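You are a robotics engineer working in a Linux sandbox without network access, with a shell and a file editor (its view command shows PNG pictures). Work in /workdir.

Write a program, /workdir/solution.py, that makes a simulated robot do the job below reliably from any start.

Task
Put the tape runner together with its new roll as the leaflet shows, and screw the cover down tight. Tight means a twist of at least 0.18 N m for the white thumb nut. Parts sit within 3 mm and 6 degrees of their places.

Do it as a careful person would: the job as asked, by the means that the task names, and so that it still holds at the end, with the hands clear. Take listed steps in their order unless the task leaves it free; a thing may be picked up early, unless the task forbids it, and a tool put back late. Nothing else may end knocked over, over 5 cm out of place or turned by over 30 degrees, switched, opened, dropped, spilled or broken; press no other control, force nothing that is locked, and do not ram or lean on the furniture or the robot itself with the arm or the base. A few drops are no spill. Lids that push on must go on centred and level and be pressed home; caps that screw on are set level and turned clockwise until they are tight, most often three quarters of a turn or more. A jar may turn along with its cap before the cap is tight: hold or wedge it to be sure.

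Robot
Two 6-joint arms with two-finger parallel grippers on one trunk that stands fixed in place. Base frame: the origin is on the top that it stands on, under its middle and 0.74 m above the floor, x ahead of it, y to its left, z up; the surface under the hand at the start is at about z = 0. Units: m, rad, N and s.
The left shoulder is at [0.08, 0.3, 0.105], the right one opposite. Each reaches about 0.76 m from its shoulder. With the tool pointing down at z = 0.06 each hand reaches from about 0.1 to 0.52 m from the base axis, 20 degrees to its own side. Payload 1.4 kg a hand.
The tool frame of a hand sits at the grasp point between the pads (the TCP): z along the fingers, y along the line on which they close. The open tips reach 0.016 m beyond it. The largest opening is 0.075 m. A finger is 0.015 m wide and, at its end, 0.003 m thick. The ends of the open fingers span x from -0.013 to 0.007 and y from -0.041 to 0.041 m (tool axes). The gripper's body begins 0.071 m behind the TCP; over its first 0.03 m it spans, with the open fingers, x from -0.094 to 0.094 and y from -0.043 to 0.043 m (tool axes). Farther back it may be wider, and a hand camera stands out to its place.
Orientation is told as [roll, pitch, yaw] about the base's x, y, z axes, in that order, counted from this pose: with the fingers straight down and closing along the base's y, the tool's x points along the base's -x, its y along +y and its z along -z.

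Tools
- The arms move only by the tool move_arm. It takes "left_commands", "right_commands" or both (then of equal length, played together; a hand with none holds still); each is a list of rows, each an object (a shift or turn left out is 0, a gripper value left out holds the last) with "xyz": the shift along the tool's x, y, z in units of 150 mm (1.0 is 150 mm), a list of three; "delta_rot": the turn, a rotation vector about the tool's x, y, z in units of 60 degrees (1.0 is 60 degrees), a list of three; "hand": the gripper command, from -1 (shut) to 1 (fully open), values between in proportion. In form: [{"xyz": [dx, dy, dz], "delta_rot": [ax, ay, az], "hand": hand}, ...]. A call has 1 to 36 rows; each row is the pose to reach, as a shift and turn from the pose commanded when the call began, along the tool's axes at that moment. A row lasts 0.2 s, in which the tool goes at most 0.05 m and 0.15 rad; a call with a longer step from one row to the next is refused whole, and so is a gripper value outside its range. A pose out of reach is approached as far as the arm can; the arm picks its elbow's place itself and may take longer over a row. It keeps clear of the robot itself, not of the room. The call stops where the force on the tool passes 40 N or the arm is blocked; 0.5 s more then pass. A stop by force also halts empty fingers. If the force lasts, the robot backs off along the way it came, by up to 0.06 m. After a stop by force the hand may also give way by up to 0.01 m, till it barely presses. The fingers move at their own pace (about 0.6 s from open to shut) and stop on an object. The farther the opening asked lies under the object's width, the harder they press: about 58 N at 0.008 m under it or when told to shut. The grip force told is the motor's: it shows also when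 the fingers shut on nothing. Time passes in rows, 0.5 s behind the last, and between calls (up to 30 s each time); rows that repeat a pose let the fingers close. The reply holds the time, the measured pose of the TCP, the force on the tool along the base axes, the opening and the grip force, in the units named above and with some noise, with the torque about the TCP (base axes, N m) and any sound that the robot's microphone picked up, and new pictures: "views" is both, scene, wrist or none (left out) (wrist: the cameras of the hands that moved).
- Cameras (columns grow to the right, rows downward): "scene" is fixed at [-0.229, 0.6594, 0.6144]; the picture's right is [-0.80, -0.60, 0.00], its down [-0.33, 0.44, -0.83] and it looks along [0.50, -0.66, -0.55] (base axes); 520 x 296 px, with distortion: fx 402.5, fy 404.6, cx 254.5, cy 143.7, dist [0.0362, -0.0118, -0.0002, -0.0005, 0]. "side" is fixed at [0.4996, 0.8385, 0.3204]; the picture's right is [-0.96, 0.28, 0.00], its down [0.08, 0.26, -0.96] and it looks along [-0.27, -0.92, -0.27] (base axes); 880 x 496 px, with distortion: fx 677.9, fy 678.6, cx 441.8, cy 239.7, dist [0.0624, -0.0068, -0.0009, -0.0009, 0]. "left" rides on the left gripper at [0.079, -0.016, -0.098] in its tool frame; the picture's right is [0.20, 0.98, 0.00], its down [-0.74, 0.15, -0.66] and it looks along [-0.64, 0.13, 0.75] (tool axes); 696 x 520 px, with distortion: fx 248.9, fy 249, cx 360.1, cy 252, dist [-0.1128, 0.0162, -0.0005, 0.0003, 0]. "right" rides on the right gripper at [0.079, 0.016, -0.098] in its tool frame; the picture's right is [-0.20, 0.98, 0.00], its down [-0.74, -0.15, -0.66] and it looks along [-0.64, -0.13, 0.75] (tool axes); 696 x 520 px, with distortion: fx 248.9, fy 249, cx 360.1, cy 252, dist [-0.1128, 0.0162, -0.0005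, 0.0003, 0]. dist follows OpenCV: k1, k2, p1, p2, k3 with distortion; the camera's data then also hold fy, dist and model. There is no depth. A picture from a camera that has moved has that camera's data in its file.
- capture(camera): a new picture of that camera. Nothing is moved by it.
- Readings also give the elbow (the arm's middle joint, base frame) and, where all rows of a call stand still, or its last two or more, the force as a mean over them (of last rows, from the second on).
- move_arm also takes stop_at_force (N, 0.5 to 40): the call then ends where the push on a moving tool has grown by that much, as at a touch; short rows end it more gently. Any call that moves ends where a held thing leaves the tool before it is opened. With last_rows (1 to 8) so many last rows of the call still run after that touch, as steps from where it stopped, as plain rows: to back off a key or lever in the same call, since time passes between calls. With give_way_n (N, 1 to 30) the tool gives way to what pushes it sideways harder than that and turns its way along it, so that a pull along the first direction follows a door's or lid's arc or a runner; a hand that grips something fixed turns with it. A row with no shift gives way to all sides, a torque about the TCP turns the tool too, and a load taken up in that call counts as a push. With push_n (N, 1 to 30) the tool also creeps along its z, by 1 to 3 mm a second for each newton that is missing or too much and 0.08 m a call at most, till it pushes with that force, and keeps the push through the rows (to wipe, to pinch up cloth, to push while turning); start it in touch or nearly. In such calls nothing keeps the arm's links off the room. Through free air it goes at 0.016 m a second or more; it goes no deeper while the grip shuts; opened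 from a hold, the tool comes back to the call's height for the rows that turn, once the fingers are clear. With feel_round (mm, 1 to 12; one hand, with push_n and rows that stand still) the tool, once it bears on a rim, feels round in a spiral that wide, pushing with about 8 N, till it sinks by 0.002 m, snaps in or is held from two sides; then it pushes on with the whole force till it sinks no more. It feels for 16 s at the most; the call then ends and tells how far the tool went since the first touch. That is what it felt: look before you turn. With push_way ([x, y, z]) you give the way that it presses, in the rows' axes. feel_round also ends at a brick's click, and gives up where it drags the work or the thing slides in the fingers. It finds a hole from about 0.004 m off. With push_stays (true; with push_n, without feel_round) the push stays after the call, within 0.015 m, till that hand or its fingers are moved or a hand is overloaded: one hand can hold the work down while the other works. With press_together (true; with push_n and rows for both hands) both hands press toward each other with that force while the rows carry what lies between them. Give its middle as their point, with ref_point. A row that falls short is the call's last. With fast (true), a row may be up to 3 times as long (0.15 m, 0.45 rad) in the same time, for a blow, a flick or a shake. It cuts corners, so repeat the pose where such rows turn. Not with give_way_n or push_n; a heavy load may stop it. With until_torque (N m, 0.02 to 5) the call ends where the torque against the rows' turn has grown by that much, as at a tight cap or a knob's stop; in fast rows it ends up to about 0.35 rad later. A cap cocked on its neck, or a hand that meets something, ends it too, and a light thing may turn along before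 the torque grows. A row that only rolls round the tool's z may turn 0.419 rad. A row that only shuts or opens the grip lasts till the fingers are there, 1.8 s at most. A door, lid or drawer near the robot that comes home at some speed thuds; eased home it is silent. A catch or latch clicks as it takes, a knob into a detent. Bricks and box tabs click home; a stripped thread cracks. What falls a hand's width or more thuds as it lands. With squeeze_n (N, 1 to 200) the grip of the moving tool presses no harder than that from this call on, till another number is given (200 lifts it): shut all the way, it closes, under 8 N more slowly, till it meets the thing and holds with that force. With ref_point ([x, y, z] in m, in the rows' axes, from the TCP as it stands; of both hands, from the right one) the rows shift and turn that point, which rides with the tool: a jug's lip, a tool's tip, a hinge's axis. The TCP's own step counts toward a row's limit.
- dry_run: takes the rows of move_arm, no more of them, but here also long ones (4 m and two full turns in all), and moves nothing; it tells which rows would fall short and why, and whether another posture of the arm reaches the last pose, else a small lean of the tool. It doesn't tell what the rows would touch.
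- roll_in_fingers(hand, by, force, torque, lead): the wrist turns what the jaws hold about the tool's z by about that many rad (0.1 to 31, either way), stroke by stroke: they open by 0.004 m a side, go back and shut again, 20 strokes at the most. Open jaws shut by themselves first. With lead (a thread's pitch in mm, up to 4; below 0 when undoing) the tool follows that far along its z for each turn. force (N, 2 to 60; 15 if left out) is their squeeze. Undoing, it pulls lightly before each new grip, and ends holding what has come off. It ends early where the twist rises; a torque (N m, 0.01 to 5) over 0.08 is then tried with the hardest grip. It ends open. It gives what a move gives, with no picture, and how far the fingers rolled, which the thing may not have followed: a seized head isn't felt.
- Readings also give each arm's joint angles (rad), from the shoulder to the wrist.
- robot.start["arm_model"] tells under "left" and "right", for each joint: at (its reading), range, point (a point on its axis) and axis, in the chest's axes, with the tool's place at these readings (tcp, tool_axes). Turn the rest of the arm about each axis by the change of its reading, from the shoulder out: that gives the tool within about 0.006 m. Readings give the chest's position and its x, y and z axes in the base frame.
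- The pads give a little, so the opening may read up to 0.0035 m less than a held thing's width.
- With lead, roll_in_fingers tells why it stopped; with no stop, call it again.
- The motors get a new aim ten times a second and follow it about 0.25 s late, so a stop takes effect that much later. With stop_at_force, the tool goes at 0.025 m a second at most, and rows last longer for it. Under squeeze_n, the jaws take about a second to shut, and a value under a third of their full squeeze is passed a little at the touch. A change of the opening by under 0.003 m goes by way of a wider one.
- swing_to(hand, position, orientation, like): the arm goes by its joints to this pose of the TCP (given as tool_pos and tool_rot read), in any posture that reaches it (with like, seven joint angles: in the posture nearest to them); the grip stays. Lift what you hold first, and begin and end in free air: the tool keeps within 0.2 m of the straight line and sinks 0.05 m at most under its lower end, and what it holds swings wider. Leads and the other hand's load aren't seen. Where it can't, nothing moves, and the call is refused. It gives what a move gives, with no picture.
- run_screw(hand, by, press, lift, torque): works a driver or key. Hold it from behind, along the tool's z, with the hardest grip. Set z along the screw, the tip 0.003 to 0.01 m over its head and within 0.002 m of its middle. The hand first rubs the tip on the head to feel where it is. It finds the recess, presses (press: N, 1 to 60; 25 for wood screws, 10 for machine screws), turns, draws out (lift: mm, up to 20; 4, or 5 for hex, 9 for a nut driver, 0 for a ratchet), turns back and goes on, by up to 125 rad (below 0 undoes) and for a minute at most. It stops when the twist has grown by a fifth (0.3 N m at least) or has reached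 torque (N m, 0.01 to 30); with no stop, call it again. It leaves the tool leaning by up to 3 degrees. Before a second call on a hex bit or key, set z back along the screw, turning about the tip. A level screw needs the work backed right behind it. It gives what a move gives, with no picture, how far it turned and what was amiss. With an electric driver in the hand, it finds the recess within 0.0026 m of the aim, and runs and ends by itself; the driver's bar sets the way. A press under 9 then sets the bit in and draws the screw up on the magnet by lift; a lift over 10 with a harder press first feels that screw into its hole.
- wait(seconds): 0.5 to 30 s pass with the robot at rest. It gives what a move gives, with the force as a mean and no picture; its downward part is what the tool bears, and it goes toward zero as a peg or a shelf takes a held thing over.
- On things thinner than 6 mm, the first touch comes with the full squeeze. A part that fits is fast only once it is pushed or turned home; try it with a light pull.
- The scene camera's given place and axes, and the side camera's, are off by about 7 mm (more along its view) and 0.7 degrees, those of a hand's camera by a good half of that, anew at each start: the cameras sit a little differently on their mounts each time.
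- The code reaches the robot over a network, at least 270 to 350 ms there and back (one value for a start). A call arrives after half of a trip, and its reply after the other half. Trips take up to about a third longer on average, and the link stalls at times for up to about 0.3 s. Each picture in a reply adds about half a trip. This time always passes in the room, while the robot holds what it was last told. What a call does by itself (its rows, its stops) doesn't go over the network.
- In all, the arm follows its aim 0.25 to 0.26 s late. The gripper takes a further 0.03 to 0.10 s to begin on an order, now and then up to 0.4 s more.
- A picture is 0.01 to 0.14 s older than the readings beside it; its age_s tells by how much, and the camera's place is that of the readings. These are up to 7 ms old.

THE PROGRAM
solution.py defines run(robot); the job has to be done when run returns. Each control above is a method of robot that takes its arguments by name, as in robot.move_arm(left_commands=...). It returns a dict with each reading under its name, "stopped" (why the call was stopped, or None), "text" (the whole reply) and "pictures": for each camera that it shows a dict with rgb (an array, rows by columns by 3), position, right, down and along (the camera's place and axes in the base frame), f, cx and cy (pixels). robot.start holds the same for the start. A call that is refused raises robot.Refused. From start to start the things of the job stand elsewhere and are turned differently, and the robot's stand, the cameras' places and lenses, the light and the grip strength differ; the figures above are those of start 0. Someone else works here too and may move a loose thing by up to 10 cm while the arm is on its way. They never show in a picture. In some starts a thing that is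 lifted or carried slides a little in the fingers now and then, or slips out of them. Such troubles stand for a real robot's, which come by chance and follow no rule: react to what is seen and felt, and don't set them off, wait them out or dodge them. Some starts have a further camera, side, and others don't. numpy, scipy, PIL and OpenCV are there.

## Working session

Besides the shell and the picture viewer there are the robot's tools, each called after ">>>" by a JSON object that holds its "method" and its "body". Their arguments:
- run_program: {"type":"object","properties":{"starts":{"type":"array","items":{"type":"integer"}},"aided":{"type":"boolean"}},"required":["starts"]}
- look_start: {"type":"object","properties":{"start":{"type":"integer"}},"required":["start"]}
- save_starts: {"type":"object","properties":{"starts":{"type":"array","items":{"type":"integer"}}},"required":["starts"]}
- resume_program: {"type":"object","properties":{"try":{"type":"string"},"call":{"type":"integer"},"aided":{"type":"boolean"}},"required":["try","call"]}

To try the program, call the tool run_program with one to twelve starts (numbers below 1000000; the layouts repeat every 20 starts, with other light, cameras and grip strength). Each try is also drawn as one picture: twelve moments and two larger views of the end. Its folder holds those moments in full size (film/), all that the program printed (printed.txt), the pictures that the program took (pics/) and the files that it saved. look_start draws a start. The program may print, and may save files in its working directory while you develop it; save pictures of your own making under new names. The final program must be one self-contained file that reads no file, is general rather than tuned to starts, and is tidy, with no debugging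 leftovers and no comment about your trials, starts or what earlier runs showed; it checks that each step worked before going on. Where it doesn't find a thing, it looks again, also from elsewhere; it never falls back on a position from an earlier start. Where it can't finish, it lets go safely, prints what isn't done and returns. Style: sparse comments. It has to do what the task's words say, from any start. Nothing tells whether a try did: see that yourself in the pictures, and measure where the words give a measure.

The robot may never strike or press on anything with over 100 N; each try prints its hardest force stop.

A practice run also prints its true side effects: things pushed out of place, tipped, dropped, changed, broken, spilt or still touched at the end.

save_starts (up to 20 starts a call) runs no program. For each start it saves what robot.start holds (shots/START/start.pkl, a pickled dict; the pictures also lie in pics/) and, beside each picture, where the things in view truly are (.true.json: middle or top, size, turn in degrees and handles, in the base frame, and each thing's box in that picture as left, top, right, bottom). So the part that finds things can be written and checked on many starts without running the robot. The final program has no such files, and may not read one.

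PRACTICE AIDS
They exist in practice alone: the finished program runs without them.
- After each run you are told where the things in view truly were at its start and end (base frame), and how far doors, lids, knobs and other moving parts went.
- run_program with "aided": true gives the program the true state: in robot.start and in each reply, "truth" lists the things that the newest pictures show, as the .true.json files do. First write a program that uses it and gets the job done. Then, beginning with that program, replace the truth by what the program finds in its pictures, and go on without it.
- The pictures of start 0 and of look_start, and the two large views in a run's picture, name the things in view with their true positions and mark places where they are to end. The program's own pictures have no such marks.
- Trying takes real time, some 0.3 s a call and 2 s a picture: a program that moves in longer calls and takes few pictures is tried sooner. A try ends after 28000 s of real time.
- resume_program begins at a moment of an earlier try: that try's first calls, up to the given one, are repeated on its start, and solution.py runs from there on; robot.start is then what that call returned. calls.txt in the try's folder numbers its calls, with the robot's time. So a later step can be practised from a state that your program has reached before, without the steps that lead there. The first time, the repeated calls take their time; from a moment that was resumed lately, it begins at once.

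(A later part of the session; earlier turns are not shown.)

```bash
cd /workdir; cat src/f_world.py
```

```text
# ---------------------------------------------------------------- the scene

BOARD = 8 * MM
CELL = 2.5 * MM
GROUND = np.stack(np.meshgrid(np.arange(0.04, 0.68, CELL), np.arange(-0.56, 0.68, CELL), indexing="ij"), -1)
LEAFLET = Solid(prism([(172, -270), (172, 270), (380, -270), (380, 270)], 0).tolist()
                + box((362, 380), (-270, 270), (265,)).tolist())
WALL = Solid(box((-500, 400), (-900, -640), (0, 500)))
TRUNK = Solid(np.vstack([prism(ring(80, (-10, 0), 16), 0, 70), prism(ring(50, (-130, 0), 16), 500)]))
COLUMNS = [TRUNK] + [Solid(corners) for y in (-300, 300) for corners in (
    prism(ring(42, (62, y), 12), 0, 130), box((22, 98), (y - 102, y + 102), (0, 22)))]
FREE = np.all([column.depth(np.insert(GROUND, 2, 0.01, 2)) > 4 * MM for column in COLUMNS], 0)
FIT_FLOOR = doubt(0.12 * MM, 0.15 * DEG)


def stencil(mark, yaw, slant):
    """Positive where a mark, seen at a slant, covers its mid plane, and negative round that."""
    mark = mark @ rot(UP * yaw).T
    outline = (mark[:, :2] + np.outer(mark[:, 2] - mark[:, 2].mean(), slant)) / CELL
    half = int(np.abs(outline).max()) + 6
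    corners = cv2.convexHull(np.round((outline[:, ::-1] + half) * 16).astype(np.int32))
    inside = cv2.fillConvexPoly(np.zeros((2 * half + 1,) * 2, np.float32), corners, 1, shift=4)
    band = cv2.dilate(inside, cv2.getStructuringElement(cv2.MORPH_ELLIPSE, (9, 9))) - inside
    return inside / inside.sum() - band / band.sum()


class Scene:
    """What is known of the hands and the things, kept up from the hands' pictures."""

    def __init__(self, robot):
        self.robot, self.filter = robot, Filter()
        self.board = Thing("board", project_board(), self.filter)
        self.hands = [Hand(robot, side, self.board) for side in ("left", "right")]
        self.things = [Thing(name, shape, self.filter) for name, shape in (
            ("cover", runner_cover()), ("case", runner_case()),
            ("large wheel", wheel(32, 12, 64, blue, leaving(blue))),
            ("small wheel", wheel(18, 8, 48, yellow, yellow_edge)),
            ("tape roll", tape_roll()), ("spool", tube(15, 8.6, 15, red, leaving(red), 10)),
            ("guide roller", tube(7, 3.6, 20, green, green_edge, 15)),
            ("nose roller", tube(9, 3.6, 20, black, dark_edge, 15)), ("thumb nut", thumb_nut()))]
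        self.cover, self.case, self.nut = self.things[0], self.things[1], self.things[-1]

    def fixtures(self):
        return [(self.board.pose, LEAFLET), (self.board.pose, WALL)] + [(np.eye(4), column) for column in COLUMNS]

    def overhang(self, X):
        """How far points lie outside the board's outline."""
        return (np.abs(apply(inv(self.board.pose), X)[..., :2]) - self.board.shape.mark[0, :2]).max(-1)

    def blockers(self, hand, but=None, pose=None):
        """What may hide a thing from a hand's camera, as (pose in the camera's frame, solid, margin)."""
        pose = hand.pose if pose is None else pose
        solids = [(T, solid, 1.2 * MM) for T, solid in hand.solids(pose)]
        for other in self.hands:
            if other is not hand:
                solids += [(T, solid, 8 * MM) for T, solid in other.solids() + [(other.pose, CAMERA)]]
        for thing in self.things:
            if thing.known and thing is not but and not (but and thing.rides(but)):
                inside = thing is self.case and but is not self.board
                T = pose @ thing.local if thing is hand.load else thing.pose
                solids += [(T, solid, 0.7 * MM) for solid in thing.shape.solids[2 * inside:]]
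        if but is not None and but is not self.board and but.known and self.overhang(but.middle) > 0:
            solids += [(T, solid, 0) for T, solid in self.board.solids()]
        back = inv(pose @ hand.mount)
        return [(back @ T, solid, margin) for T, solid, margin in solids]

    def tracer(self, hand, view, thing, pose=None):
        """Gives a thing's edges in sight for a pose in the camera's frame, with all that rides on it."""
        blockers, back = self.blockers(hand, thing, pose), inv((hand.pose if pose is None else pose) @ hand.mount)
        riders = [other for other in self.things if other.rides(thing)]
        if thing is self.cover and riders:
            riders = self.case.solids()[2:3] + self.nut.solids() * (self.nut in riders)
        else:
            riders = [placed for other in riders for placed in other.solids()]
        riders = [(inv(thing.pose) @ T, solid, 0.7 * MM) for T, solid in riders]
        alike = self.case.shape.solids[:2] if thing is self.cover and self.case.known else []

        def trace(T):
            case = T @ self.case.local if self.case.parent is thing else back @ self.case.pose
            return trace_shape(view, T, thing.shape, blockers + [(T @ X, *rest) for X, *rest in riders],
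                               [(case, solid, 1.5 * MM) for solid in alike])

        return trace

    def fit(self, hand, view, thing, T, covariance):
        return Fit(view, inv(hand.pose @ hand.mount) @ T, covariance + FIT_FLOOR,
                   self.tracer(hand, view, thing), thing.shape.noise)

    def relation(self, hand, thing):
        return thing.jacobian() - carry(inv(hand.pose) @ thing.pose) @ hand.jacobian()

    def measure(self, hand, view, thing, slack=0.0):
        return self.fit(hand, view, thing, thing.pose, self.filter.project(self.relation(hand, thing)) + slack)

    def accept(self, hand, thing, fit):
        self.filter.fuse(self.relation(hand, thing), fit.info, fit.pull, FIT_FLOOR)
        foot = self.case if self.case.parent is thing else thing
        if thing.parent is None and not thing.resting and not self.on_case(foot):
            thing.resting = self.rest(foot)
        # How a thing leans is not to be told from afar.
        thing.stale &= (thing.fallen or not thing.resting) and norm(fit.T[:3, 3]) > 0.17 + thing.shape.radius

    def on_case(self, thing, place=None):
        place = apply(inv(self.case.pose), thing.middle if place is None else place) * [1, 1, 0] + 2 * MM * UP
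        return thing is not self.case and self.case.known and self.case.shape.solids[0].depth(place) < 0

    def in_cover(self, thing, T):
        """The cover's dark mouth can pass for a roller."""
        place = apply(inv(self.cover.pose) @ T, thing.shape.middle)
        return thing.shape.reversible and self.cover.known and self.cover.shape.solids[0].depth(place) < 5 * MM

    def neighbour(self, thing, place):
        """How far a place is from the nearest other thing that is not in a hand."""
        return min([solid.depth(apply(inv(T), place)) for other in self.things
                    if other.known and other is not thing and not other.rides(thing) and other.parent not in self.hands
                    for T, solid in other.solids()], default=1)

    def propped(self, thing, T):
        """Whether a thing at T could lean on the board's edge or on a neighbour."""
        place, reach = apply(T, thing.shape.middle), thing.shape.radius + 6 * MM
        over = self.overhang(apply(T, thing.shape.corners))
        return over.min() < 6 * MM and over.max() > -6 * MM or self.neighbour(thing, place) < reach

    def rest(self, thing):
        """Takes in, and tells, whether a thing is flat on the ground or has only its lowest corner there."""
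        T, J, shape = thing.pose, thing.jacobian(), thing.shape
        R, posture = T[:3, :3], min((0, shape.side, np.pi), key=lambda angle: abs(angle - tilt(T)))
        lean, error = R[:2] @ J[3:], rotvec(between(R[:, 2], UP * np.cos(posture)))[:2]
        if posture == shape.side:
            lean, error = (unit(cross(R[:, 2], UP)) @ R @ J[3:])[None], np.array([tilt(T) - posture])
        corners = apply(T, shape.corners)
        over = self.overhang(corners)
        floors = [0.0] * int(over.max() > -5 * MM) + [BOARD] * int(over.min() < 5 * MM)

        def rise(point):
            return (R[2] @ carry(shift(*point))[:3] @ J)[None]

        most = 2.5 * np.sqrt(np.trace(self.filter.project(lean))) + norm(error)
        low = corners[:, 2].argmin()
        sinks = np.subtract(floors, corners[low, 2])
        if len(floors) == 2 and np.abs(sinks).max() < 2.7 * np.sqrt(self.filter.project(rise(shape.middle))[0, 0]):
            return False
        if len(floors) == 1 or most < 0.4 * BOARD / shape.radius:
            height = ((shape.middle - shape.corners) @ [np.sin(posture), 0, np.cos(posture)]).max() - thing.middle[2]
            sink = min(np.add(floors, height), key=abs)
            if self.filter.assume(np.vstack([lean, rise(shape.middle)]), np.r_[error, sink],
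                                  np.r_[np.full(len(error), 0.15 * DEG), 0.2 * MM], 16):
                return True
        self.filter.assume(rise(shape.corners[low]), np.array([min(sinks, key=abs)]), np.array([0.7 * MM]), 9)
        return False

    def ground_colours(self, hand, view, height):
        """The picture laid out on a level plane, and where it shows that plane."""
        X = np.dstack([GROUND, np.full(GROUND.shape[:2], height)])
        seen = apply(inv(hand.pose @ hand.mount), X)
        shown = FREE & view.shows(seen) & (norm(seen, axis=2) < 0.5)
        shown[shown] = ~hidden(seen[shown], self.blockers(hand)[:6])
        if self.board.known:
            local = apply(inv(self.board.pose), X)
            shown &= (local[..., 0] < 0.19) | (np.abs(local[..., 1]) > 0.27)
        return view.colours(view.pixels(seen)), shown

    def candidates(self, hand, view, thing, floor):
        """Poses on a floor at which a picture has the thing's mark."""
        shape, eye = thing.shape, (hand.pose @ hand.mount)[:3, 3]
        height = shape.mark[:, 2].mean() + floor
        colours, shown = self.ground_colours(hand, view, height)
        tint = shape.tint(colours)
        if any(other.rides(thing) for other in self.things):
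            on_board = self.overhang(np.dstack([GROUND, 0 * tint])) < -0.012
            tint = np.maximum(tint, 0.8 * on_board * (1 - wood(colours)))
        tint = ((tint - 0.5 * (not shape.round)) * shown).astype(np.float32)
        if shape.round:
            scores = cv2.filter2D(tint, -1, stencil(shape.mark, 0, (0, 0))) * shown
        else:
            scores = cv2.blur(tint, (25, 25))
        for other in self.things:
            if other.known and other is not thing and other.shape.round == shape.round and other.parent is None:
                scores[norm(GROUND - other.middle[:2], axis=2) < max(other.shape.radius * 0.7, 0.015)] = 0
        found = []
        while len(found) < 4 and scores.max() > 0.08:
            place = GROUND[np.unravel_index(scores.argmax(), scores.shape)]
            near = norm(GROUND - place, axis=2) < 1.5 * shape.radius
            scores[near] = 0
            if shape.round:
                found.append(shift(*place, floor))
                continue
            slant, matches = (place - eye[:2]) / (eye[2] - height), []
            for yaw in np.arange(36) * 10 * DEG:
                match = cv2.filter2D(tint, -1, stencil(shape.mark, yaw, slant)) * near
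                place = GROUND[np.unravel_index(match.argmax(), match.shape)]
                matches.append((match.max(), yaw, frame(rot(UP * yaw), np.r_[place, floor])))
            best = max(matches, key=first)
            flipped = max((m for m in matches if np.cos(m[1] - best[1]) < 0), key=first)
            found += [best[2], flipped[2]]
        return found

    def postures(self, hand, view, thing, T, thorough):
        """The best fit of a thing near T: upright, overturned or, where something may prop it, leaning."""
        shape, middle, best = thing.shape, shift(*thing.shape.middle), None
        guesses = [(0, 0, [0.015, 0.015, 0.02 if shape.round else 0.08])]
        if shape.round and thing.fallen or shape.reversible and shape.radius < 0.02:
            guesses += [(shape.side / DEG, azimuth, [0.03, 0.2, 0.02])
                        for azimuth in range(0, 180 if shape.reversible else 360, 30)]
            guesses += [(180, 0, [0.04, 0.04, 0.02])] * (not shape.reversible)
        if self.propped(thing, T):
            free = [0.15, 0.15, 0.02] if shape.round else [0.06, 0.06, 0.08]
            guesses.insert(1, (0, 0, free))
            for k, lean in enumerate((22, 45, 72) if shape.round else ()):
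                guesses += [(lean, azimuth + 30 * k, free) for azimuth in range(0, 360, 60)]
        for lean, azimuth, turn in guesses:
            guess = T @ middle @ frame(rot(UP * azimuth * DEG) @ rot([lean * DEG, 0, 0])) @ inv(middle)
            fit = self.fit(hand, view, thing, guess, doubt(6 * MM, turn, inv(middle)))
            fit.merit = fit.score * fit.quality * (1 - 0.004 * fit.surprise) * (1 - 0.06 * (turn[0] > 0.05))
            # From below the nut shows the edges of its top side, and its collar besides.
            fit.merit *= fit.groups / shape.groups * (1.2 if thing is self.nut and lean == 180 else 1)
            if best is None or fit.merit > best.merit:
                best = fit
            if best.quality < 0.15 or best.quality > 0.85 and not thorough and turn[0] > 0.05:
                break
        return best

    def detect(self, hand, view, thing, places=None, thorough=False):
        """Seeks a thing afresh in a picture."""
        if places is None:
            places = self.candidates(hand, view, thing, thing.pose[2, 3] if self.case.parent is thing else BOARD / 2)
            places += [T for floor in (0.025, 0.044) if thing.fallen for T in self.candidates(hand, view, thing, floor)
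                       if self.on_case(thing, apply(T, thing.shape.middle))]
        fits = [self.postures(hand, view, thing, T, thorough or thing.fallen) for T in places]
        camera = hand.pose @ hand.mount
        thing.glimpses += [(f.merit, camera @ f.T) for f in fits if f.quality > 0.3]
        fits = [f for f in fits if f.quality > 0.65 and f.merit > 0.35 and f.share > 0.45 and f.surprise < 30
                and f.groups == thing.shape.groups and not self.in_cover(thing, camera @ f.T)]
        if not fits:
            return False
        best = max(fits, key=lambda fit: fit.merit)
        T = camera @ best.T
        if thing.shape.reversible and T[:3, 2] @ (UP + 0.3 * thing.pose[:3, 2]) < 0:
            T = T @ thing.shape.flip
        if thing.shape.round:
            T[:3, :3] = between(thing.pose[:3, 2], T[:3, 2]) @ thing.pose[:3, :3]
        turn = 0.2 if self.propped(thing, T) or tilt(T) > 45 * DEG else 0.03
        thing.put(None, T, spread(10 * MM, [turn, turn, 0.02 if thing.shape.round else 0.1]))
        fit, thing.stale = self.fit(hand, view, thing, T, doubt(0.3 * MM, 0.01)), True
        if fit.count:
            self.accept(hand, thing, fit)
        return True

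    def slack(self, thing):
        """The covariance of a slip in the fingers, or of a push across the table."""
        T, shape = thing.pose, thing.shape
        if thing.parent in self.hands:
            return doubt([4 * MM, 0, 4 * MM], [0, 0.12, 0.02], shift(*-PINCH) @ thing.local)
        turn = 0.12 if shape.round else 0.06
        if not thing.resting and self.propped(thing, T):
            return doubt(4 * MM, [turn, turn, 0.06 * (not shape.round)], shift(*-shape.middle))
        yaw = turn * (not shape.round or tilt(T) > 45 * DEG)
        return doubt([4 * MM, 4 * MM, 0], [0, 0, yaw], shift(*-thing.middle) @ T)

    def track(self, hand, view, thing, wanted):
        """Measures a known thing in a picture. Returns whether the picture shows it."""
        fit = self.measure(hand, view, thing)
        least = 0.03 if thing is self.board else 0.5 if not wanted else 0.2 if thing.shape.round else 0.1
        if fit.count < 15 or fit.share < least:
            return False
        good = fit.quality > (0.45 if thing.parent in self.hands or fit.surprise < 6 else 0.6) and fit.surprise < 25
        if thing is not self.board and not (good and fit.quality > 0.8 and fit.surprise < 12):
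            slack = self.slack(thing)
            loose = self.measure(hand, view, thing, slack)
            if loose.quality > max(0.6, fit.quality + 0.1 * good) and loose.share > (0.2 if wanted else 0.8):
                thing.loosen(slack)
                fit, good = loose, True
        if good:
            self.accept(hand, thing, fit)
        elif thing is not self.board and thing.parent is None and fit.share > 0.75:
            if wanted or fit.quality < 0.25:
                good = self.detect(hand, view, thing)
                thing.known = good or fit.quality > 0.25
        return good

    def study(self, hand, view, wanted=(), seek=False):
        """Takes in a picture and returns the things that it shows."""
        seen = set()
        self.track(hand, view, self.board, False)
        for thing in sorted(self.things, key=lambda thing: thing in wanted):
            if thing is self.case and thing.parent is self.cover:
                continue
            if thing.known:
                shown = self.track(hand, view, thing, thing in wanted)
            else:
                shown = (seek or thing in wanted) and self.detect(hand, view, thing)
            if shown:
                seen.add(thing)
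        return seen

    def picture(self, hand):
        return View(self.robot.capture(camera=hand.side)["pictures"][hand.side])

    def look(self, hand, *wanted):
        """Takes a picture and tells whether it shows all the wanted things."""
        return self.study(hand, self.picture(hand), wanted) >= set(wanted)

    def find_board(self, shots):
        votes = np.zeros(GROUND.shape[:2], np.float32)
        for hand, reply, view in shots:
            hand.read(reply)
            colours, shown = self.ground_colours(hand, view, BOARD)
            votes += (wood(colours) - 0.3) * shown * (colours.min(-1) < 230 * view.gain)
        size = tuple(int(2 * half / CELL) for half in self.board.shape.mark[0, 1::-1])
        scores = cv2.blur(np.clip(votes, -0.5, 0.5), size, borderType=cv2.BORDER_CONSTANT)
        if scores.max() > 0.1:
            place = GROUND[np.unravel_index(scores.argmax(), scores.shape)]
            self.board.put(None, shift(*place), spread([0.012, 0.012, 1e-5], [1e-5, 1e-5, 2 * DEG]))
            self.board.resting = True
        return self.board.known
```

```bash
cd /workdir; cat src/g_plan.py
```

```text
# ---------------------------------------------------------------- planning

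HOVER, MARGIN = 0.04, 1.8 * MM


class Obstacles:
    def __init__(self, solids):
        self.solids = [solid for _, solid in solids]
        self.backs = [inv(T) for T, _ in solids]
        corners = [apply(T, solid.corners) for T, solid in solids]
        self.low = np.array([c.min(0) for c in corners]) - 0.025
        self.high = np.array([c.max(0) for c in corners]) + 0.025

    def gap(self, X):
        """The least distance of points from the table and the solids, up to 25 mm."""
        gap = min(X[:, 2].min(), 0.025)
        for i in np.flatnonzero(((self.low < X.max(0)) & (self.high > X.min(0))).all(1)):
            near = X[X[:, 2] < self.high[i, 2]]
            near = near[((near > self.low[i]) & (near < self.high[i])).all(1)]
            if len(near):
                gap = min(gap, self.solids[i].depth(apply(self.backs[i], near)).min())
        return gap


def grasp(shape, yaw, pitch, back=0.0, grip=0):
    """The tool's pose in a thing's frame. From below, it takes the thing by its foot."""
    point = shape.grips[grip] if abs(pitch) < 130 * DEG else apply(shape.flip, shape.grips[grip])
    return frame(tool_axes(yaw, pitch), point) @ shift(*-PINCH) @ shift(z=-back)


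def spun(T, yaw, about):
    return shift(*about) @ frame(rot(UP * yaw)) @ shift(*-about) @ T


def lifted(T, height):
    return shift(z=height) @ T


def slant(G):
    """The angle between a grasp and the held thing's axis."""
    return np.arccos(np.clip(-G[2, 2], -1, 1))


def gape(shape):
    return min(shape.width + 0.016, OPEN)


class Planner(Scene):
    def __init__(self, robot):
        super().__init__(robot)
        self.reserved, self.margin = [], MARGIN

    def obstacles(self, hand, *ignored, others=True):
        solids = self.fixtures() + self.board.solids()
        for thing in self.things:
            if thing.known and thing not in ignored and thing is not hand.load and not thing.rides(hand):
                solids += thing.solids()
        for other in self.hands:
            if others and other is not hand:
                solids += other.solids() + [(other.pose, CAMERA)]
        return Obstacles(solids)

    def cloud(self, hand, opening=None):
        cloud = hand_cloud(max(hand.opening, opening or 0))
        return np.vstack([cloud, apply(hand.load.local, hand.load.shape.cloud)]) if hand.load else cloud

    def crossings(self, hand, up, over):
        """Ways from one raised pose to another: direct, drawn in toward the shoulder, or clear of the trunk."""
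        direct = hand.arc(up, over)
        yield direct
        for pull, T in product((0.05, 0.1), (direct[len(direct) // 2], over, up)):
            for way in (unit((hand.arm.waist - T[:3, 3]) * [1, 1, 0]), np.array([1, 0, 0])):
                via = shift(*way * pull) @ T
                if hand.reaches(via):
                    yield hand.arc(up, via) + hand.arc(via, over)

    def route(self, hand, goal, opening=None):
        """Up, across and down, as low as is clear."""
        obstacles, cloud = self.obstacles(hand), self.cloud(hand, opening)
        start, best = hand.pose, (1.5 * MM, None)
        for height in np.arange(min(start[2, 3], goal[2, 3]), 0.22, 0.008):
            up, over = hand.raised(start, height), hand.raised(goal, height)
            if up is None or over is None:
                break
            ends = min(obstacles.gap(apply(T, cloud)) for T in (up, over))
            for across in self.crossings(hand, up, over) if ends > best[0] + MM / 2 else []:
                if min(hand.headroom(hand.joints(T)[0]) for T in across) < -3 * MM:
                    continue
                checked = [T for a, b in zip([up] + across, across) for T in straight(a, b, 0.015)]
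                gap = min([ends] + [obstacles.gap(apply(T, cloud)) for T in checked])
                if gap > best[0] + MM / 2:
                    rise = [] if up is start else straight(start, up, 0.015) + [up]
                    sink = [] if over is goal else [over] + straight(over, goal)
                    best = gap, rise + across + sink
                if gap > min(0.013, ends - MM) or height < 0.1:
                    break
            if best[0] > 0.013:
                break
        return best[1]

    def strain(self, hand, *poses):
        """How awkward it is for a hand to work at these poses. Plans keep a margin for the grasp to come."""
        worst, margin = 0.0, hand.load is None
        for T in poses:
            q, slack = hand.joints(T)
            room = slack > 0.04 + 0.04 * margin and hand.headroom(q)
            if room <= 4 * MM * margin:
                return np.inf
            worst = max(worst, 0.06 / slack + 0.1 * q[5] ** 2 + 0.5 * np.cos(q[4]) ** 2 + np.exp(-room / 0.012))
        balked = sum(np.exp(-(min(distance(T, end) for T in poses) / 0.025) ** 2) for end in hand.balked)
        dazzled = 1 - hand.lens.gain
        return worst + 4 * balked + 3 * dazzled

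    def access(self, hand, obstacles, cloud, T, rise):
        """The cost of bringing the fingers to T and of rising from there."""
        cost = self.strain(hand, T, lifted(T, rise), T @ shift(z=-HOVER))
        for pose in (T, T @ shift(z=-0.015), T @ shift(z=-0.03)):
            if cost < np.inf:
                gap = obstacles.gap(apply(pose, cloud))
                cost += np.inf if gap < (-0.5 * MM if hand.load else self.margin) else 0.5 * MM / max(gap, 0.3 * MM)
        return cost

    def pitches(self, thing):
        """The leans of the tool against a thing's axis that are worth a try, in degrees."""
        if tilt(thing.pose) < 12 * DEG:
            return (0, -8, -16, -24, -32, 8, 16, 24, 32)
        pitches = np.array([56, 44, 32, 20, 10, 0, -8, -16, -24, -32, -42, -52, -62, -70, -90, -103, -109, -116])
        return pitches + np.sign(pitches) * max(tilt(thing.pose) / DEG - 90, 0)

    def pickups(self, hand, thing):
        """Ways to take hold of a thing, as (cost, grasp), one for each that is held alike."""
        shape, T = thing.shape, thing.pose
        obstacles, cloud = self.obstacles(hand, thing, others=False), hand_cloud(gape(shape))
        own = Obstacles([(lifted(pose, 1), solid) for pose, solid in thing.solids()])
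        yaws = np.arange(24) * 15 * DEG
        if thing is self.cover:
            yaws = yaws[::12]
        elif shape.round:
            yaws = yaws + heading(T[2, :2])
        found = {}
        for grip, pitch in product(range(len(shape.grips)), self.pitches(thing)):
            for k, yaw in enumerate(yaws):
                for back in (0, 2 * MM, 4 * MM):
                    G = grasp(shape, yaw, pitch * DEG, back, grip)
                    if abs((T @ G)[2, 1]) > 0.4 or self.strain(hand, T @ G) == np.inf:
                        break
                    cost = self.access(hand, obstacles, cloud, T @ G, 0.025)
                    if (cost < np.inf and own.gap(apply(lifted(T @ G, 1), cloud)) > self.margin
                            and obstacles.gap(apply(T @ G @ shift(z=-HOVER), cloud)) > 3 * MM):
                        cost += abs(pitch) / 30 + back / (5 * MM) + abs((T @ G)[2, 1]) + 2 * np.sqrt(grip)
                        key = (pitch, back) if shape.round else (pitch, k, grip)
                        found[key] = min(found.get(key, (np.inf,)), (cost, G), key=first)
                        if not shape.round:
                            break
        return sorted(found.values(), key=first)

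    def placing(self, hand, thing, G, targets, rise, bound=np.inf):
        """The best (cost, pose) to which a thing so held can be brought.

        The targets are (cost, function from the grasp to a pose or None), cheapest first.
        """
        obstacles = self.obstacles(hand, thing, others=False)
        cloud, best = hand_cloud(min(thing.shape.width + 0.01, OPEN)), (bound, None)
        for extra, target in targets:
            aim = target(G) if extra < best[0] else None
            if aim is None:
                continue
            spins = range(24 if thing.shape.round and tilt(aim) < 70 * DEG else 1)
            poses = [spun(aim, k * 15 * DEG, apply(aim, thing.shape.middle)) for k in spins]
            for least, T in sorted(((self.strain(hand, T @ G, lifted(T @ G, rise)), T) for T in poses), key=first):
                if extra + least >= best[0]:
                    break
                best = min(best, (extra + self.access(hand, obstacles, cloud, T @ G, rise), T), key=first)
        return best

    def transfer(self, thing, targets, rise):
        """The best (cost, hand, grasp, pose) to bring a thing to one of the targets."""
        best = (np.inf, None, None, None)
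        for hand in self.hands:
            way = 2 * min(norm(hand.pose[:3, 3] - thing.middle), 0.2)
            for cost, G in self.pickups(hand, thing):
                more, T = self.placing(hand, thing, G, targets, rise, best[0] - cost - way)
                if T is not None:
                    best = (cost + way + more, hand, G, T)
        return best

    def loose(self, but=None):
        return [thing for thing in self.things if thing.known and thing.parent is None and thing is not but]

    def spacing(self, thing, T, others):
        """How far a thing at T would be from each of the others, seen from above."""
        outline = cv2.convexHull(apply(T, thing.shape.corners)[:, :2].astype(np.float32))
        return [-max(cv2.pointPolygonTest(outline, point, True) for point in points) for points in others]

    def outline(self, thing, T):
        """Points round a thing at T, and one in its middle, seen from above."""
        hull = cv2.convexHull(apply(T, thing.shape.corners)[:, :2].astype(np.float32))[:, 0]
        points = np.vstack([np.linspace(a, b, int(norm(b - a) / 0.015) + 1, False)
                            for a, b in zip(hull, np.roll(hull, -1, 0))])
        return np.vstack([points[::1 + len(points) // 30], points.mean(0)]).tolist()

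    def laid(self, thing, R, place):
        """The pose of a thing turned by R whose middle is over that place, or None on an edge."""
        T = frame(R, np.r_[place, 0] - R @ thing.shape.middle)
        corners = apply(T, thing.shape.corners)
        over, local = self.overhang(corners), apply(inv(self.board.pose), corners)
        if local[:, 0].max() > 0.12 or over.min() < 0.015 and over.max() > -0.008:
            return None
        return lifted(T, BOARD * (over.max() < 0) - corners[:, 2].min())

    def reach(self, points):
        return cdist(np.reshape(points, (-1, 3))[:, :2], [hand.arm.waist[:2] for hand in self.hands])

    def siting(self, T):
        """How ill the case would lie for the work on it."""
        pins = apply(T, np.array(list(PINS.values())) * MM)
        reach = self.reach(pins)
        if self.overhang(pins).max() > -0.012 or self.overhang(pins[0]) > -0.025 or tilt(T) > 1.5 * DEG:
            return np.inf
        return (4 * ramp(reach[0].min(), 0.37, 0.45) + 2 * ramp(reach.max(0), 0.42, 0.54).sum()
                + 4 * ramp(pins[:, 0].min(), 0.22, 0.14))

    def sites(self):
        """Places for the case, as (cost, pose, things in the way), the best first."""
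        others, found = self.loose(self.case), []
        outlines = [self.outline(thing, thing.pose) for thing in others]
        for yaw, x, y in product(np.arange(18) * 20 * DEG, np.arange(0.22, 0.4, 0.015), np.arange(-0.12, 0.15, 0.02)):
            T = self.laid(self.case, rot(UP * yaw), (x, y))
            if T is not None and self.siting(T) < 1.2:
                gaps = np.array(self.spacing(self.case, T, outlines))
                cost = self.siting(T) + 0.4 * (1 - T[:3, 0] @ self.cover.pose[:3, 0])
                cost += np.where(gaps < 0.012, 4, np.exp(-gaps / 0.025)).sum()
                found.append((cost, T, [thing for thing, gap in zip(others, gaps) if gap < 0.012]))
        return sorted(found, key=first)

    def stood(self, thing, place, G):
        """The pose in which to let go of a round thing so that it ends up standing."""
        pitch = np.arctan2(G[2, 0], -G[2, 2])
        lean = np.clip(pitch, -36 * DEG, 24 * DEG) - pitch
        return self.laid(thing, rot(G[:3, 1] * lean), place) if abs(lean) < thing.shape.steady else None

    def sided(self, thing, place, yaw, G):
        """The pose in which to let go of an overturned thing so that it lies on its side, pointing along yaw."""
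        pitch, side = np.arctan2(G[2, 0], -G[2, 2]), thing.shape.side
        lean = np.clip(pitch - np.sign(pitch) * side, -40 * DEG, 40 * DEG) - pitch
        if abs(pitch) < 40 * DEG or abs(lean) > side + 15 * DEG:
            return None
        R = rot(G[:3, 1] * lean)
        return self.laid(thing, rot(UP * (yaw - heading(R[:, 2]))) @ R, place)

    def spots(self, thing, ways=()):
        """Targets at which to put a thing down clear of the others, handy for these (hand, grasp) if any are."""
        turns = [(0, np.eye(3))]
        if not thing.shape.round:
            turns = [(0.4 * (1 - np.cos(a)), rot(UP * (heading(self.case.pose[:, 0]) + a)))
                     for a in np.arange(12) * 30 * DEG]
        outlines, places = [self.outline(other, other.pose) for other in self.loose(thing)] + self.reserved, []
        for (cost, R), x, y in product(turns, np.arange(0.16, 0.46, 0.025), np.arange(-0.3, 0.45, 0.025)):
            T, reach = self.laid(thing, R, (x, y)), self.reach((x, y, 0))
            gaps = np.array(self.spacing(thing, T, outlines) if T is not None else [0])
            if (gaps > 0.018).all():
                cost += 2 * np.exp(-gaps / 0.03).sum() + 2 * ramp(reach.min(), 0.36, 0.46)
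                cost += 2 * ramp(reach.min(), 0.26, 0.16) + ramp(x, 0.22, 0.14) + norm(thing.middle[:2] - (x, y))
                cost += sum(2 * np.exp(-(norm(old - (x, y)) / 0.04) ** 2) for old in thing.laid_at)
                places.append((cost, T, (x, y)))
        handy = [p for p in places if any(self.strain(hand, p[1] @ G, lifted(p[1] @ G, HOVER)) < 2 for hand, G in ways)]
        places = sorted(handy or places, key=first)
        if not thing.shape.round:
            return [(cost, lambda G, T=T: T) for cost, T, _ in places]
        places = places[:6] + places[6::max(2, len(places) // 16)]
        targets = [(cost, partial(self.stood, thing, place)) for cost, _, place in places]
        # What lies on its side can be stood up only when it lies across an arm's reach.
        for (cost, _, place), turn in product(places, (-90 * DEG, 90 * DEG)):
            waist = self.hands[self.reach((*place, 0)).argmin()].arm.waist
            targets.append((cost + 6, partial(self.sided, thing, place, heading(place - waist[:2]) + turn)))
        return sorted(targets, key=first)

    def share(self, hand, thing, T):
        """How much of a thing's outline a hand at T would see."""
        return self.tracer(hand, hand.lens, thing, T)(inv(T @ hand.mount) @ thing.pose)[1]

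    def viewpoint(self, thing, tried):
        """The best (hand, pose, line of sight) from which a free hand sees a thing."""
        point, options = thing.middle, []
        for hand in self.hands:
            radial = heading(point - hand.arm.waist)
            for turn, pitch, farther, ahead, aside in product(
                    (0, 35, -35, 70, -70, 105, -105), (0, -15, -30, -45), (0, 0.04, 0.09),
                    (0.25, 0.45), (0, 0.6, -0.6)) if not hand.load else ():
                R = tool_axes(radial + turn * DEG, pitch * DEG)
                way = R @ unit([-ahead, aside, 1])
                T = frame(R, point - (0.125 + thing.shape.radius + farther) * way - R @ hand.mount[:3, 3])
                cost = np.arccos(-way[2]) / 0.5 + farther / 0.06 + abs(aside) / 2
                cost += 2 * norm(T[:3, 3] - hand.pose[:3, 3])
                cost += sum(3 * np.exp(-(norm(way - old) / 0.35) ** 2) for old in tried)
                options.append((cost, hand, T, way))
        obstacles = {hand: self.obstacles(hand, others=False) for hand in self.hands}
        best = (np.inf, None, None, None)
        for cost, hand, T, way in sorted(options, key=first):
            if cost < best[0]:
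                cost += self.strain(hand, T)
            if cost < best[0] and obstacles[hand].gap(apply(T, self.cloud(hand))) > 0.014:
                best = min(best, (cost + 6 * (1 - self.share(hand, thing, T)), hand, T, way), key=first)
        return best[1:]
```

```bash
cd /workdir; cat src/h_skills.py
```

```text
# ---------------------------------------------------------------- handling

# Poses to look round from: x, y, yaw, pitch. The first two are clear of shelves and walls wherever the board is.
LOOKOUTS = [(0.29, 0.1, -45, -5), (0.2, 0.25, -25, 0), (0.25, 0.42, 25, -5), (0.36, 0.12, -30, -15),
            (0.38, 0.27, 0, -5)]


class Handler(Planner):
    surveys = 0

    def other(self, hand):
        return self.hands[hand is self.hands[0]]

    def move(self, hand, poses, opening=None, **options):
        if not hand.follow(poses, opening, **options):
            raise Setback(f"the {hand.side} hand was stopped: {hand.stopped}")
        if hand.load and hand.opening < hand.load.shape.width - 4.5 * MM:
            raise Setback(f"the {hand.load.name} has slipped out")

    def glide(self, hand, goal, step=0.012, **options):
        self.move(hand, straight(hand.pose, goal, step), **options)

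    def drive(self, hand, goal, opening=None):
        if opening and opening < hand.opening - 0.01:
            hand.grip(opening)
        way = self.route(hand, goal, opening) if hand.joints(goal)[1] > 0 else None
        if way is None:
            hand.balked.append(goal)
            raise Setback(f"no clear way for the {hand.side} hand")
        self.move(hand, way, opening)

    def park(self, hand):
        if distance(hand.pose, hand.lookout(*PARK)) > 0.02:
            self.drive(hand, hand.lookout(*PARK))

    def travel(self, hand, goal, opening=None):
        self.park(self.other(hand))
        self.drive(hand, goal, opening)

    def survey(self):
        """Finds the board and the things, from high enough to touch nothing."""
        shots = []
        for hand in self.hands:
            start = View(self.robot.start["pictures"][hand.side])
            hand.calibrate(start)
            for pose in LOOKOUTS[:1 + self.surveys] + [PARK]:
                self.move(hand, hand.arc(hand.pose, hand.lookout(*pose)), rest=2)
                shots.append((hand, hand.reply, self.picture(hand)))
            shots.insert(-1, (hand, self.robot.start, start))
        self.surveys = 1
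        if not self.find_board(shots):
            raise Setback("the board is not to be found")
        for hand, reply, view in shots:
            hand.read(reply)
            self.study(hand, view, seek=True)

    def search(self, thing):
        """Looks all over the table, and then closely at what was most like the thing."""
        thing.known, thing.fallen, thing.glimpses = False, True, []
        for place, hand in product(LOOKOUTS[::-1], self.hands):
            if not thing.known and not hand.load and hand.reaches(hand.lookout(*place)):
                self.travel(hand, hand.lookout(*place), OPEN)
                self.study(hand, self.picture(hand), seek=True)
        visited = []
        for _, T in sorted(thing.glimpses, key=first, reverse=True):
            if not thing.known and len(visited) < 3 and all(norm(T[:3, 3] - old) > 0.05 for old in visited):
                visited.append(T[:3, 3])
                thing.local = shift(*T[:2, 3], BOARD / 2)
                self.inspect(thing)

    def examine(self, hand, thing):
        """Looks at a loose thing closely, with an open mind on how it leans."""
        view = self.picture(hand)
        seen = thing in self.study(hand, view, [thing])
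        if seen and thing.shape.round and (thing.fallen or not thing.resting and not self.on_case(thing)):
            self.detect(hand, view, thing, [shift(*thing.middle - thing.shape.middle)], thorough=True)
        thing.stale = not seen
        return seen

    def inspect(self, thing):
        """Looks from a few sides at where a thing was last, unless it is known well."""
        tried = []
        while thing.local[:3, 3].any() and len(tried) < 3 and (thing.stale or not thing.known):
            hand, pose, way = self.viewpoint(thing, tried)
            if hand is None:
                break
            tried.append(way)
            self.travel(hand, pose)
            self.examine(hand, thing)

    def locate(self, thing):
        """Makes sure of where a thing is, looking all over the table if it has gone."""
        self.inspect(thing)
        if thing.stale or not thing.known:
            self.search(thing)
            if not thing.known:
                raise Setback(f"the {thing.name} is not to be found")
            self.inspect(thing)
            thing.stale = False

    def plan(self, thing, targets, rise):
        """The best transfer, taking either end of a lying tube for its foot."""
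        best = self.transfer(thing, targets(), rise)
        if thing.shape.reversible and tilt(thing.pose) > 60 * DEG:
            thing.flip()
            other = self.transfer(thing, targets(), rise)
            if other[0] < best[0]:
                return other
            thing.flip()
        return best

    def take(self, thing, targets, rise=0.02):
        """Picks up a thing so that it can go to one of the targets. Returns whether there was a way."""
        for _ in range(4):
            self.locate(thing)
            _, hand, G, _ = self.plan(thing, targets, rise)
            if hand is None:
                return False
            expected = thing.pose @ G
            self.travel(hand, expected @ shift(z=-HOVER), gape(thing.shape))
            if self.examine(hand, thing) and distance(expected, thing.pose @ G) < 8 * MM:
                self.pick(hand, thing, G)
                return True
        raise Setback(f"the {thing.name} is not where it seemed")

    def pick(self, hand, thing, G):
        for back in (0.018, 0):
            self.glide(hand, thing.pose @ G @ shift(z=-back))
            expected = thing.pose @ G
            thing.stale = not self.look(hand, thing)
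            if thing.stale or distance(expected, thing.pose @ G) > 6 * MM:
                raise Setback(f"the {thing.name} is not between the fingers")
        if not hand.settle(thing.pose @ G, 1.2 * MM, 2) or distance(hand.pose, thing.pose @ G) > 5 * MM:
            raise Setback(f"the {hand.side} hand does not get to the {thing.name}")
        hand.grip(0)
        if abs(hand.opening - thing.shape.width + 1.5 * MM) > 3 * MM:
            hand.grip(gape(thing.shape))
            thing.stale = True
            raise Setback(f"the {thing.name} is not gripped squarely")
        self.hold(hand, thing)

    def hold(self, hand, thing):
        """Takes in that the pads have centred and squared what they hold."""
        thing.attach(hand)
        hand.load, thing.fallen = thing, False
        thing.loosen(doubt([0.6 * MM, 3 * MM, 0.4 * MM], [0.06, 0.015, 0.06], shift(*-PINCH) @ thing.local))
        across, grip = thing.local[1, :3], min(thing.shape.grips, key=lambda point: norm(apply(thing.local, point)))
        axes = np.eye(3)[::2] if thing is self.cover else [UP]
        J = np.array([np.r_[across, cross(grip, across)]] + [np.r_[0, 0, 0, cross(a, across)] for a in axes])
        error = -np.r_[apply(thing.local, grip)[1], np.dot(axes, across)]
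        self.filter.assume(J @ self.filter.select(thing.slots), error, np.r_[0.25 * MM, [0.01] * len(axes)])

    def holding(self, hand, T):
        """The hand's pose at which its load is at T."""
        return T @ inv(hand.load.local)

    def release(self, hand, covariance):
        thing, hand.load = hand.load, None
        thing.attach(None)
        thing.loosen(covariance)
        thing.stale = True
        hand.grip(min(thing.shape.width + 0.01, OPEN))

    def withdraw(self, hand):
        for length in np.array([1, 0.75, 0.5, 0.25]) * HOVER:
            if hand.reaches(hand.pose @ shift(z=-length)):
                return self.glide(hand, hand.pose @ shift(z=-length))

    def put_down(self, hand, targets):
        """Puts what a hand holds at one of the targets. Returns whether there was a way."""
        thing = hand.load
        _, T = self.placing(hand, thing, inv(thing.local), targets, 0.02)
        if T is None:
            return False
        self.travel(hand, self.holding(hand, lifted(T, 0.012)))
        self.look(hand, thing)
        self.glide(hand, self.holding(hand, lifted(T, -MM)), 0.004, rest=2)
        self.release(hand, doubt(2 * MM, 0.04))
        thing.laid_at.append(thing.middle[:2])
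        thing.fallen = tilt(T) > 20 * DEG
        if thing.shape.round and 3 * DEG < tilt(T) < 70 * DEG:
            thing.put(None, self.laid(thing, np.eye(3), thing.middle[:2]), spread(3 * MM, 0.05))
        self.withdraw(hand)
        self.examine(hand, thing)
        return True

    def let_go(self, hand):
        """Lowers what a hand holds until it touches, and opens."""
        height = apply(hand.load.pose, hand.load.shape.corners)[:, 2].min()
        hand.slide(lifted(hand.pose, -height), 0.004, stop_at_force=8)
        self.release(hand, doubt(0.01, 0.1))
        self.withdraw(hand)

    def recover(self, hand):
        """Takes stock of a hand's grip after a setback and lifts it out of harm's way."""
        thing = hand.load
        if hand.stopped and "left the tool" not in hand.stopped:
            hand.back_off()
        if thing:
            hand.grip(0)
        if thing and hand.opening < thing.shape.width - 4.5 * MM:
            print(f"The {thing.name} has slipped out.")
            self.release(hand, doubt(0.01, 0.1))
            thing.put(None, lifted(thing.pose, BOARD - thing.pose[2, 3]), spread(0.01, 0.1))
            thing.known, thing.fallen = False, True
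        for height in (0.1, 0.085, 0.07):
            up = hand.raised(hand.pose, height)
            if up is not None:
                return hand.slide(up, 0.008)
```

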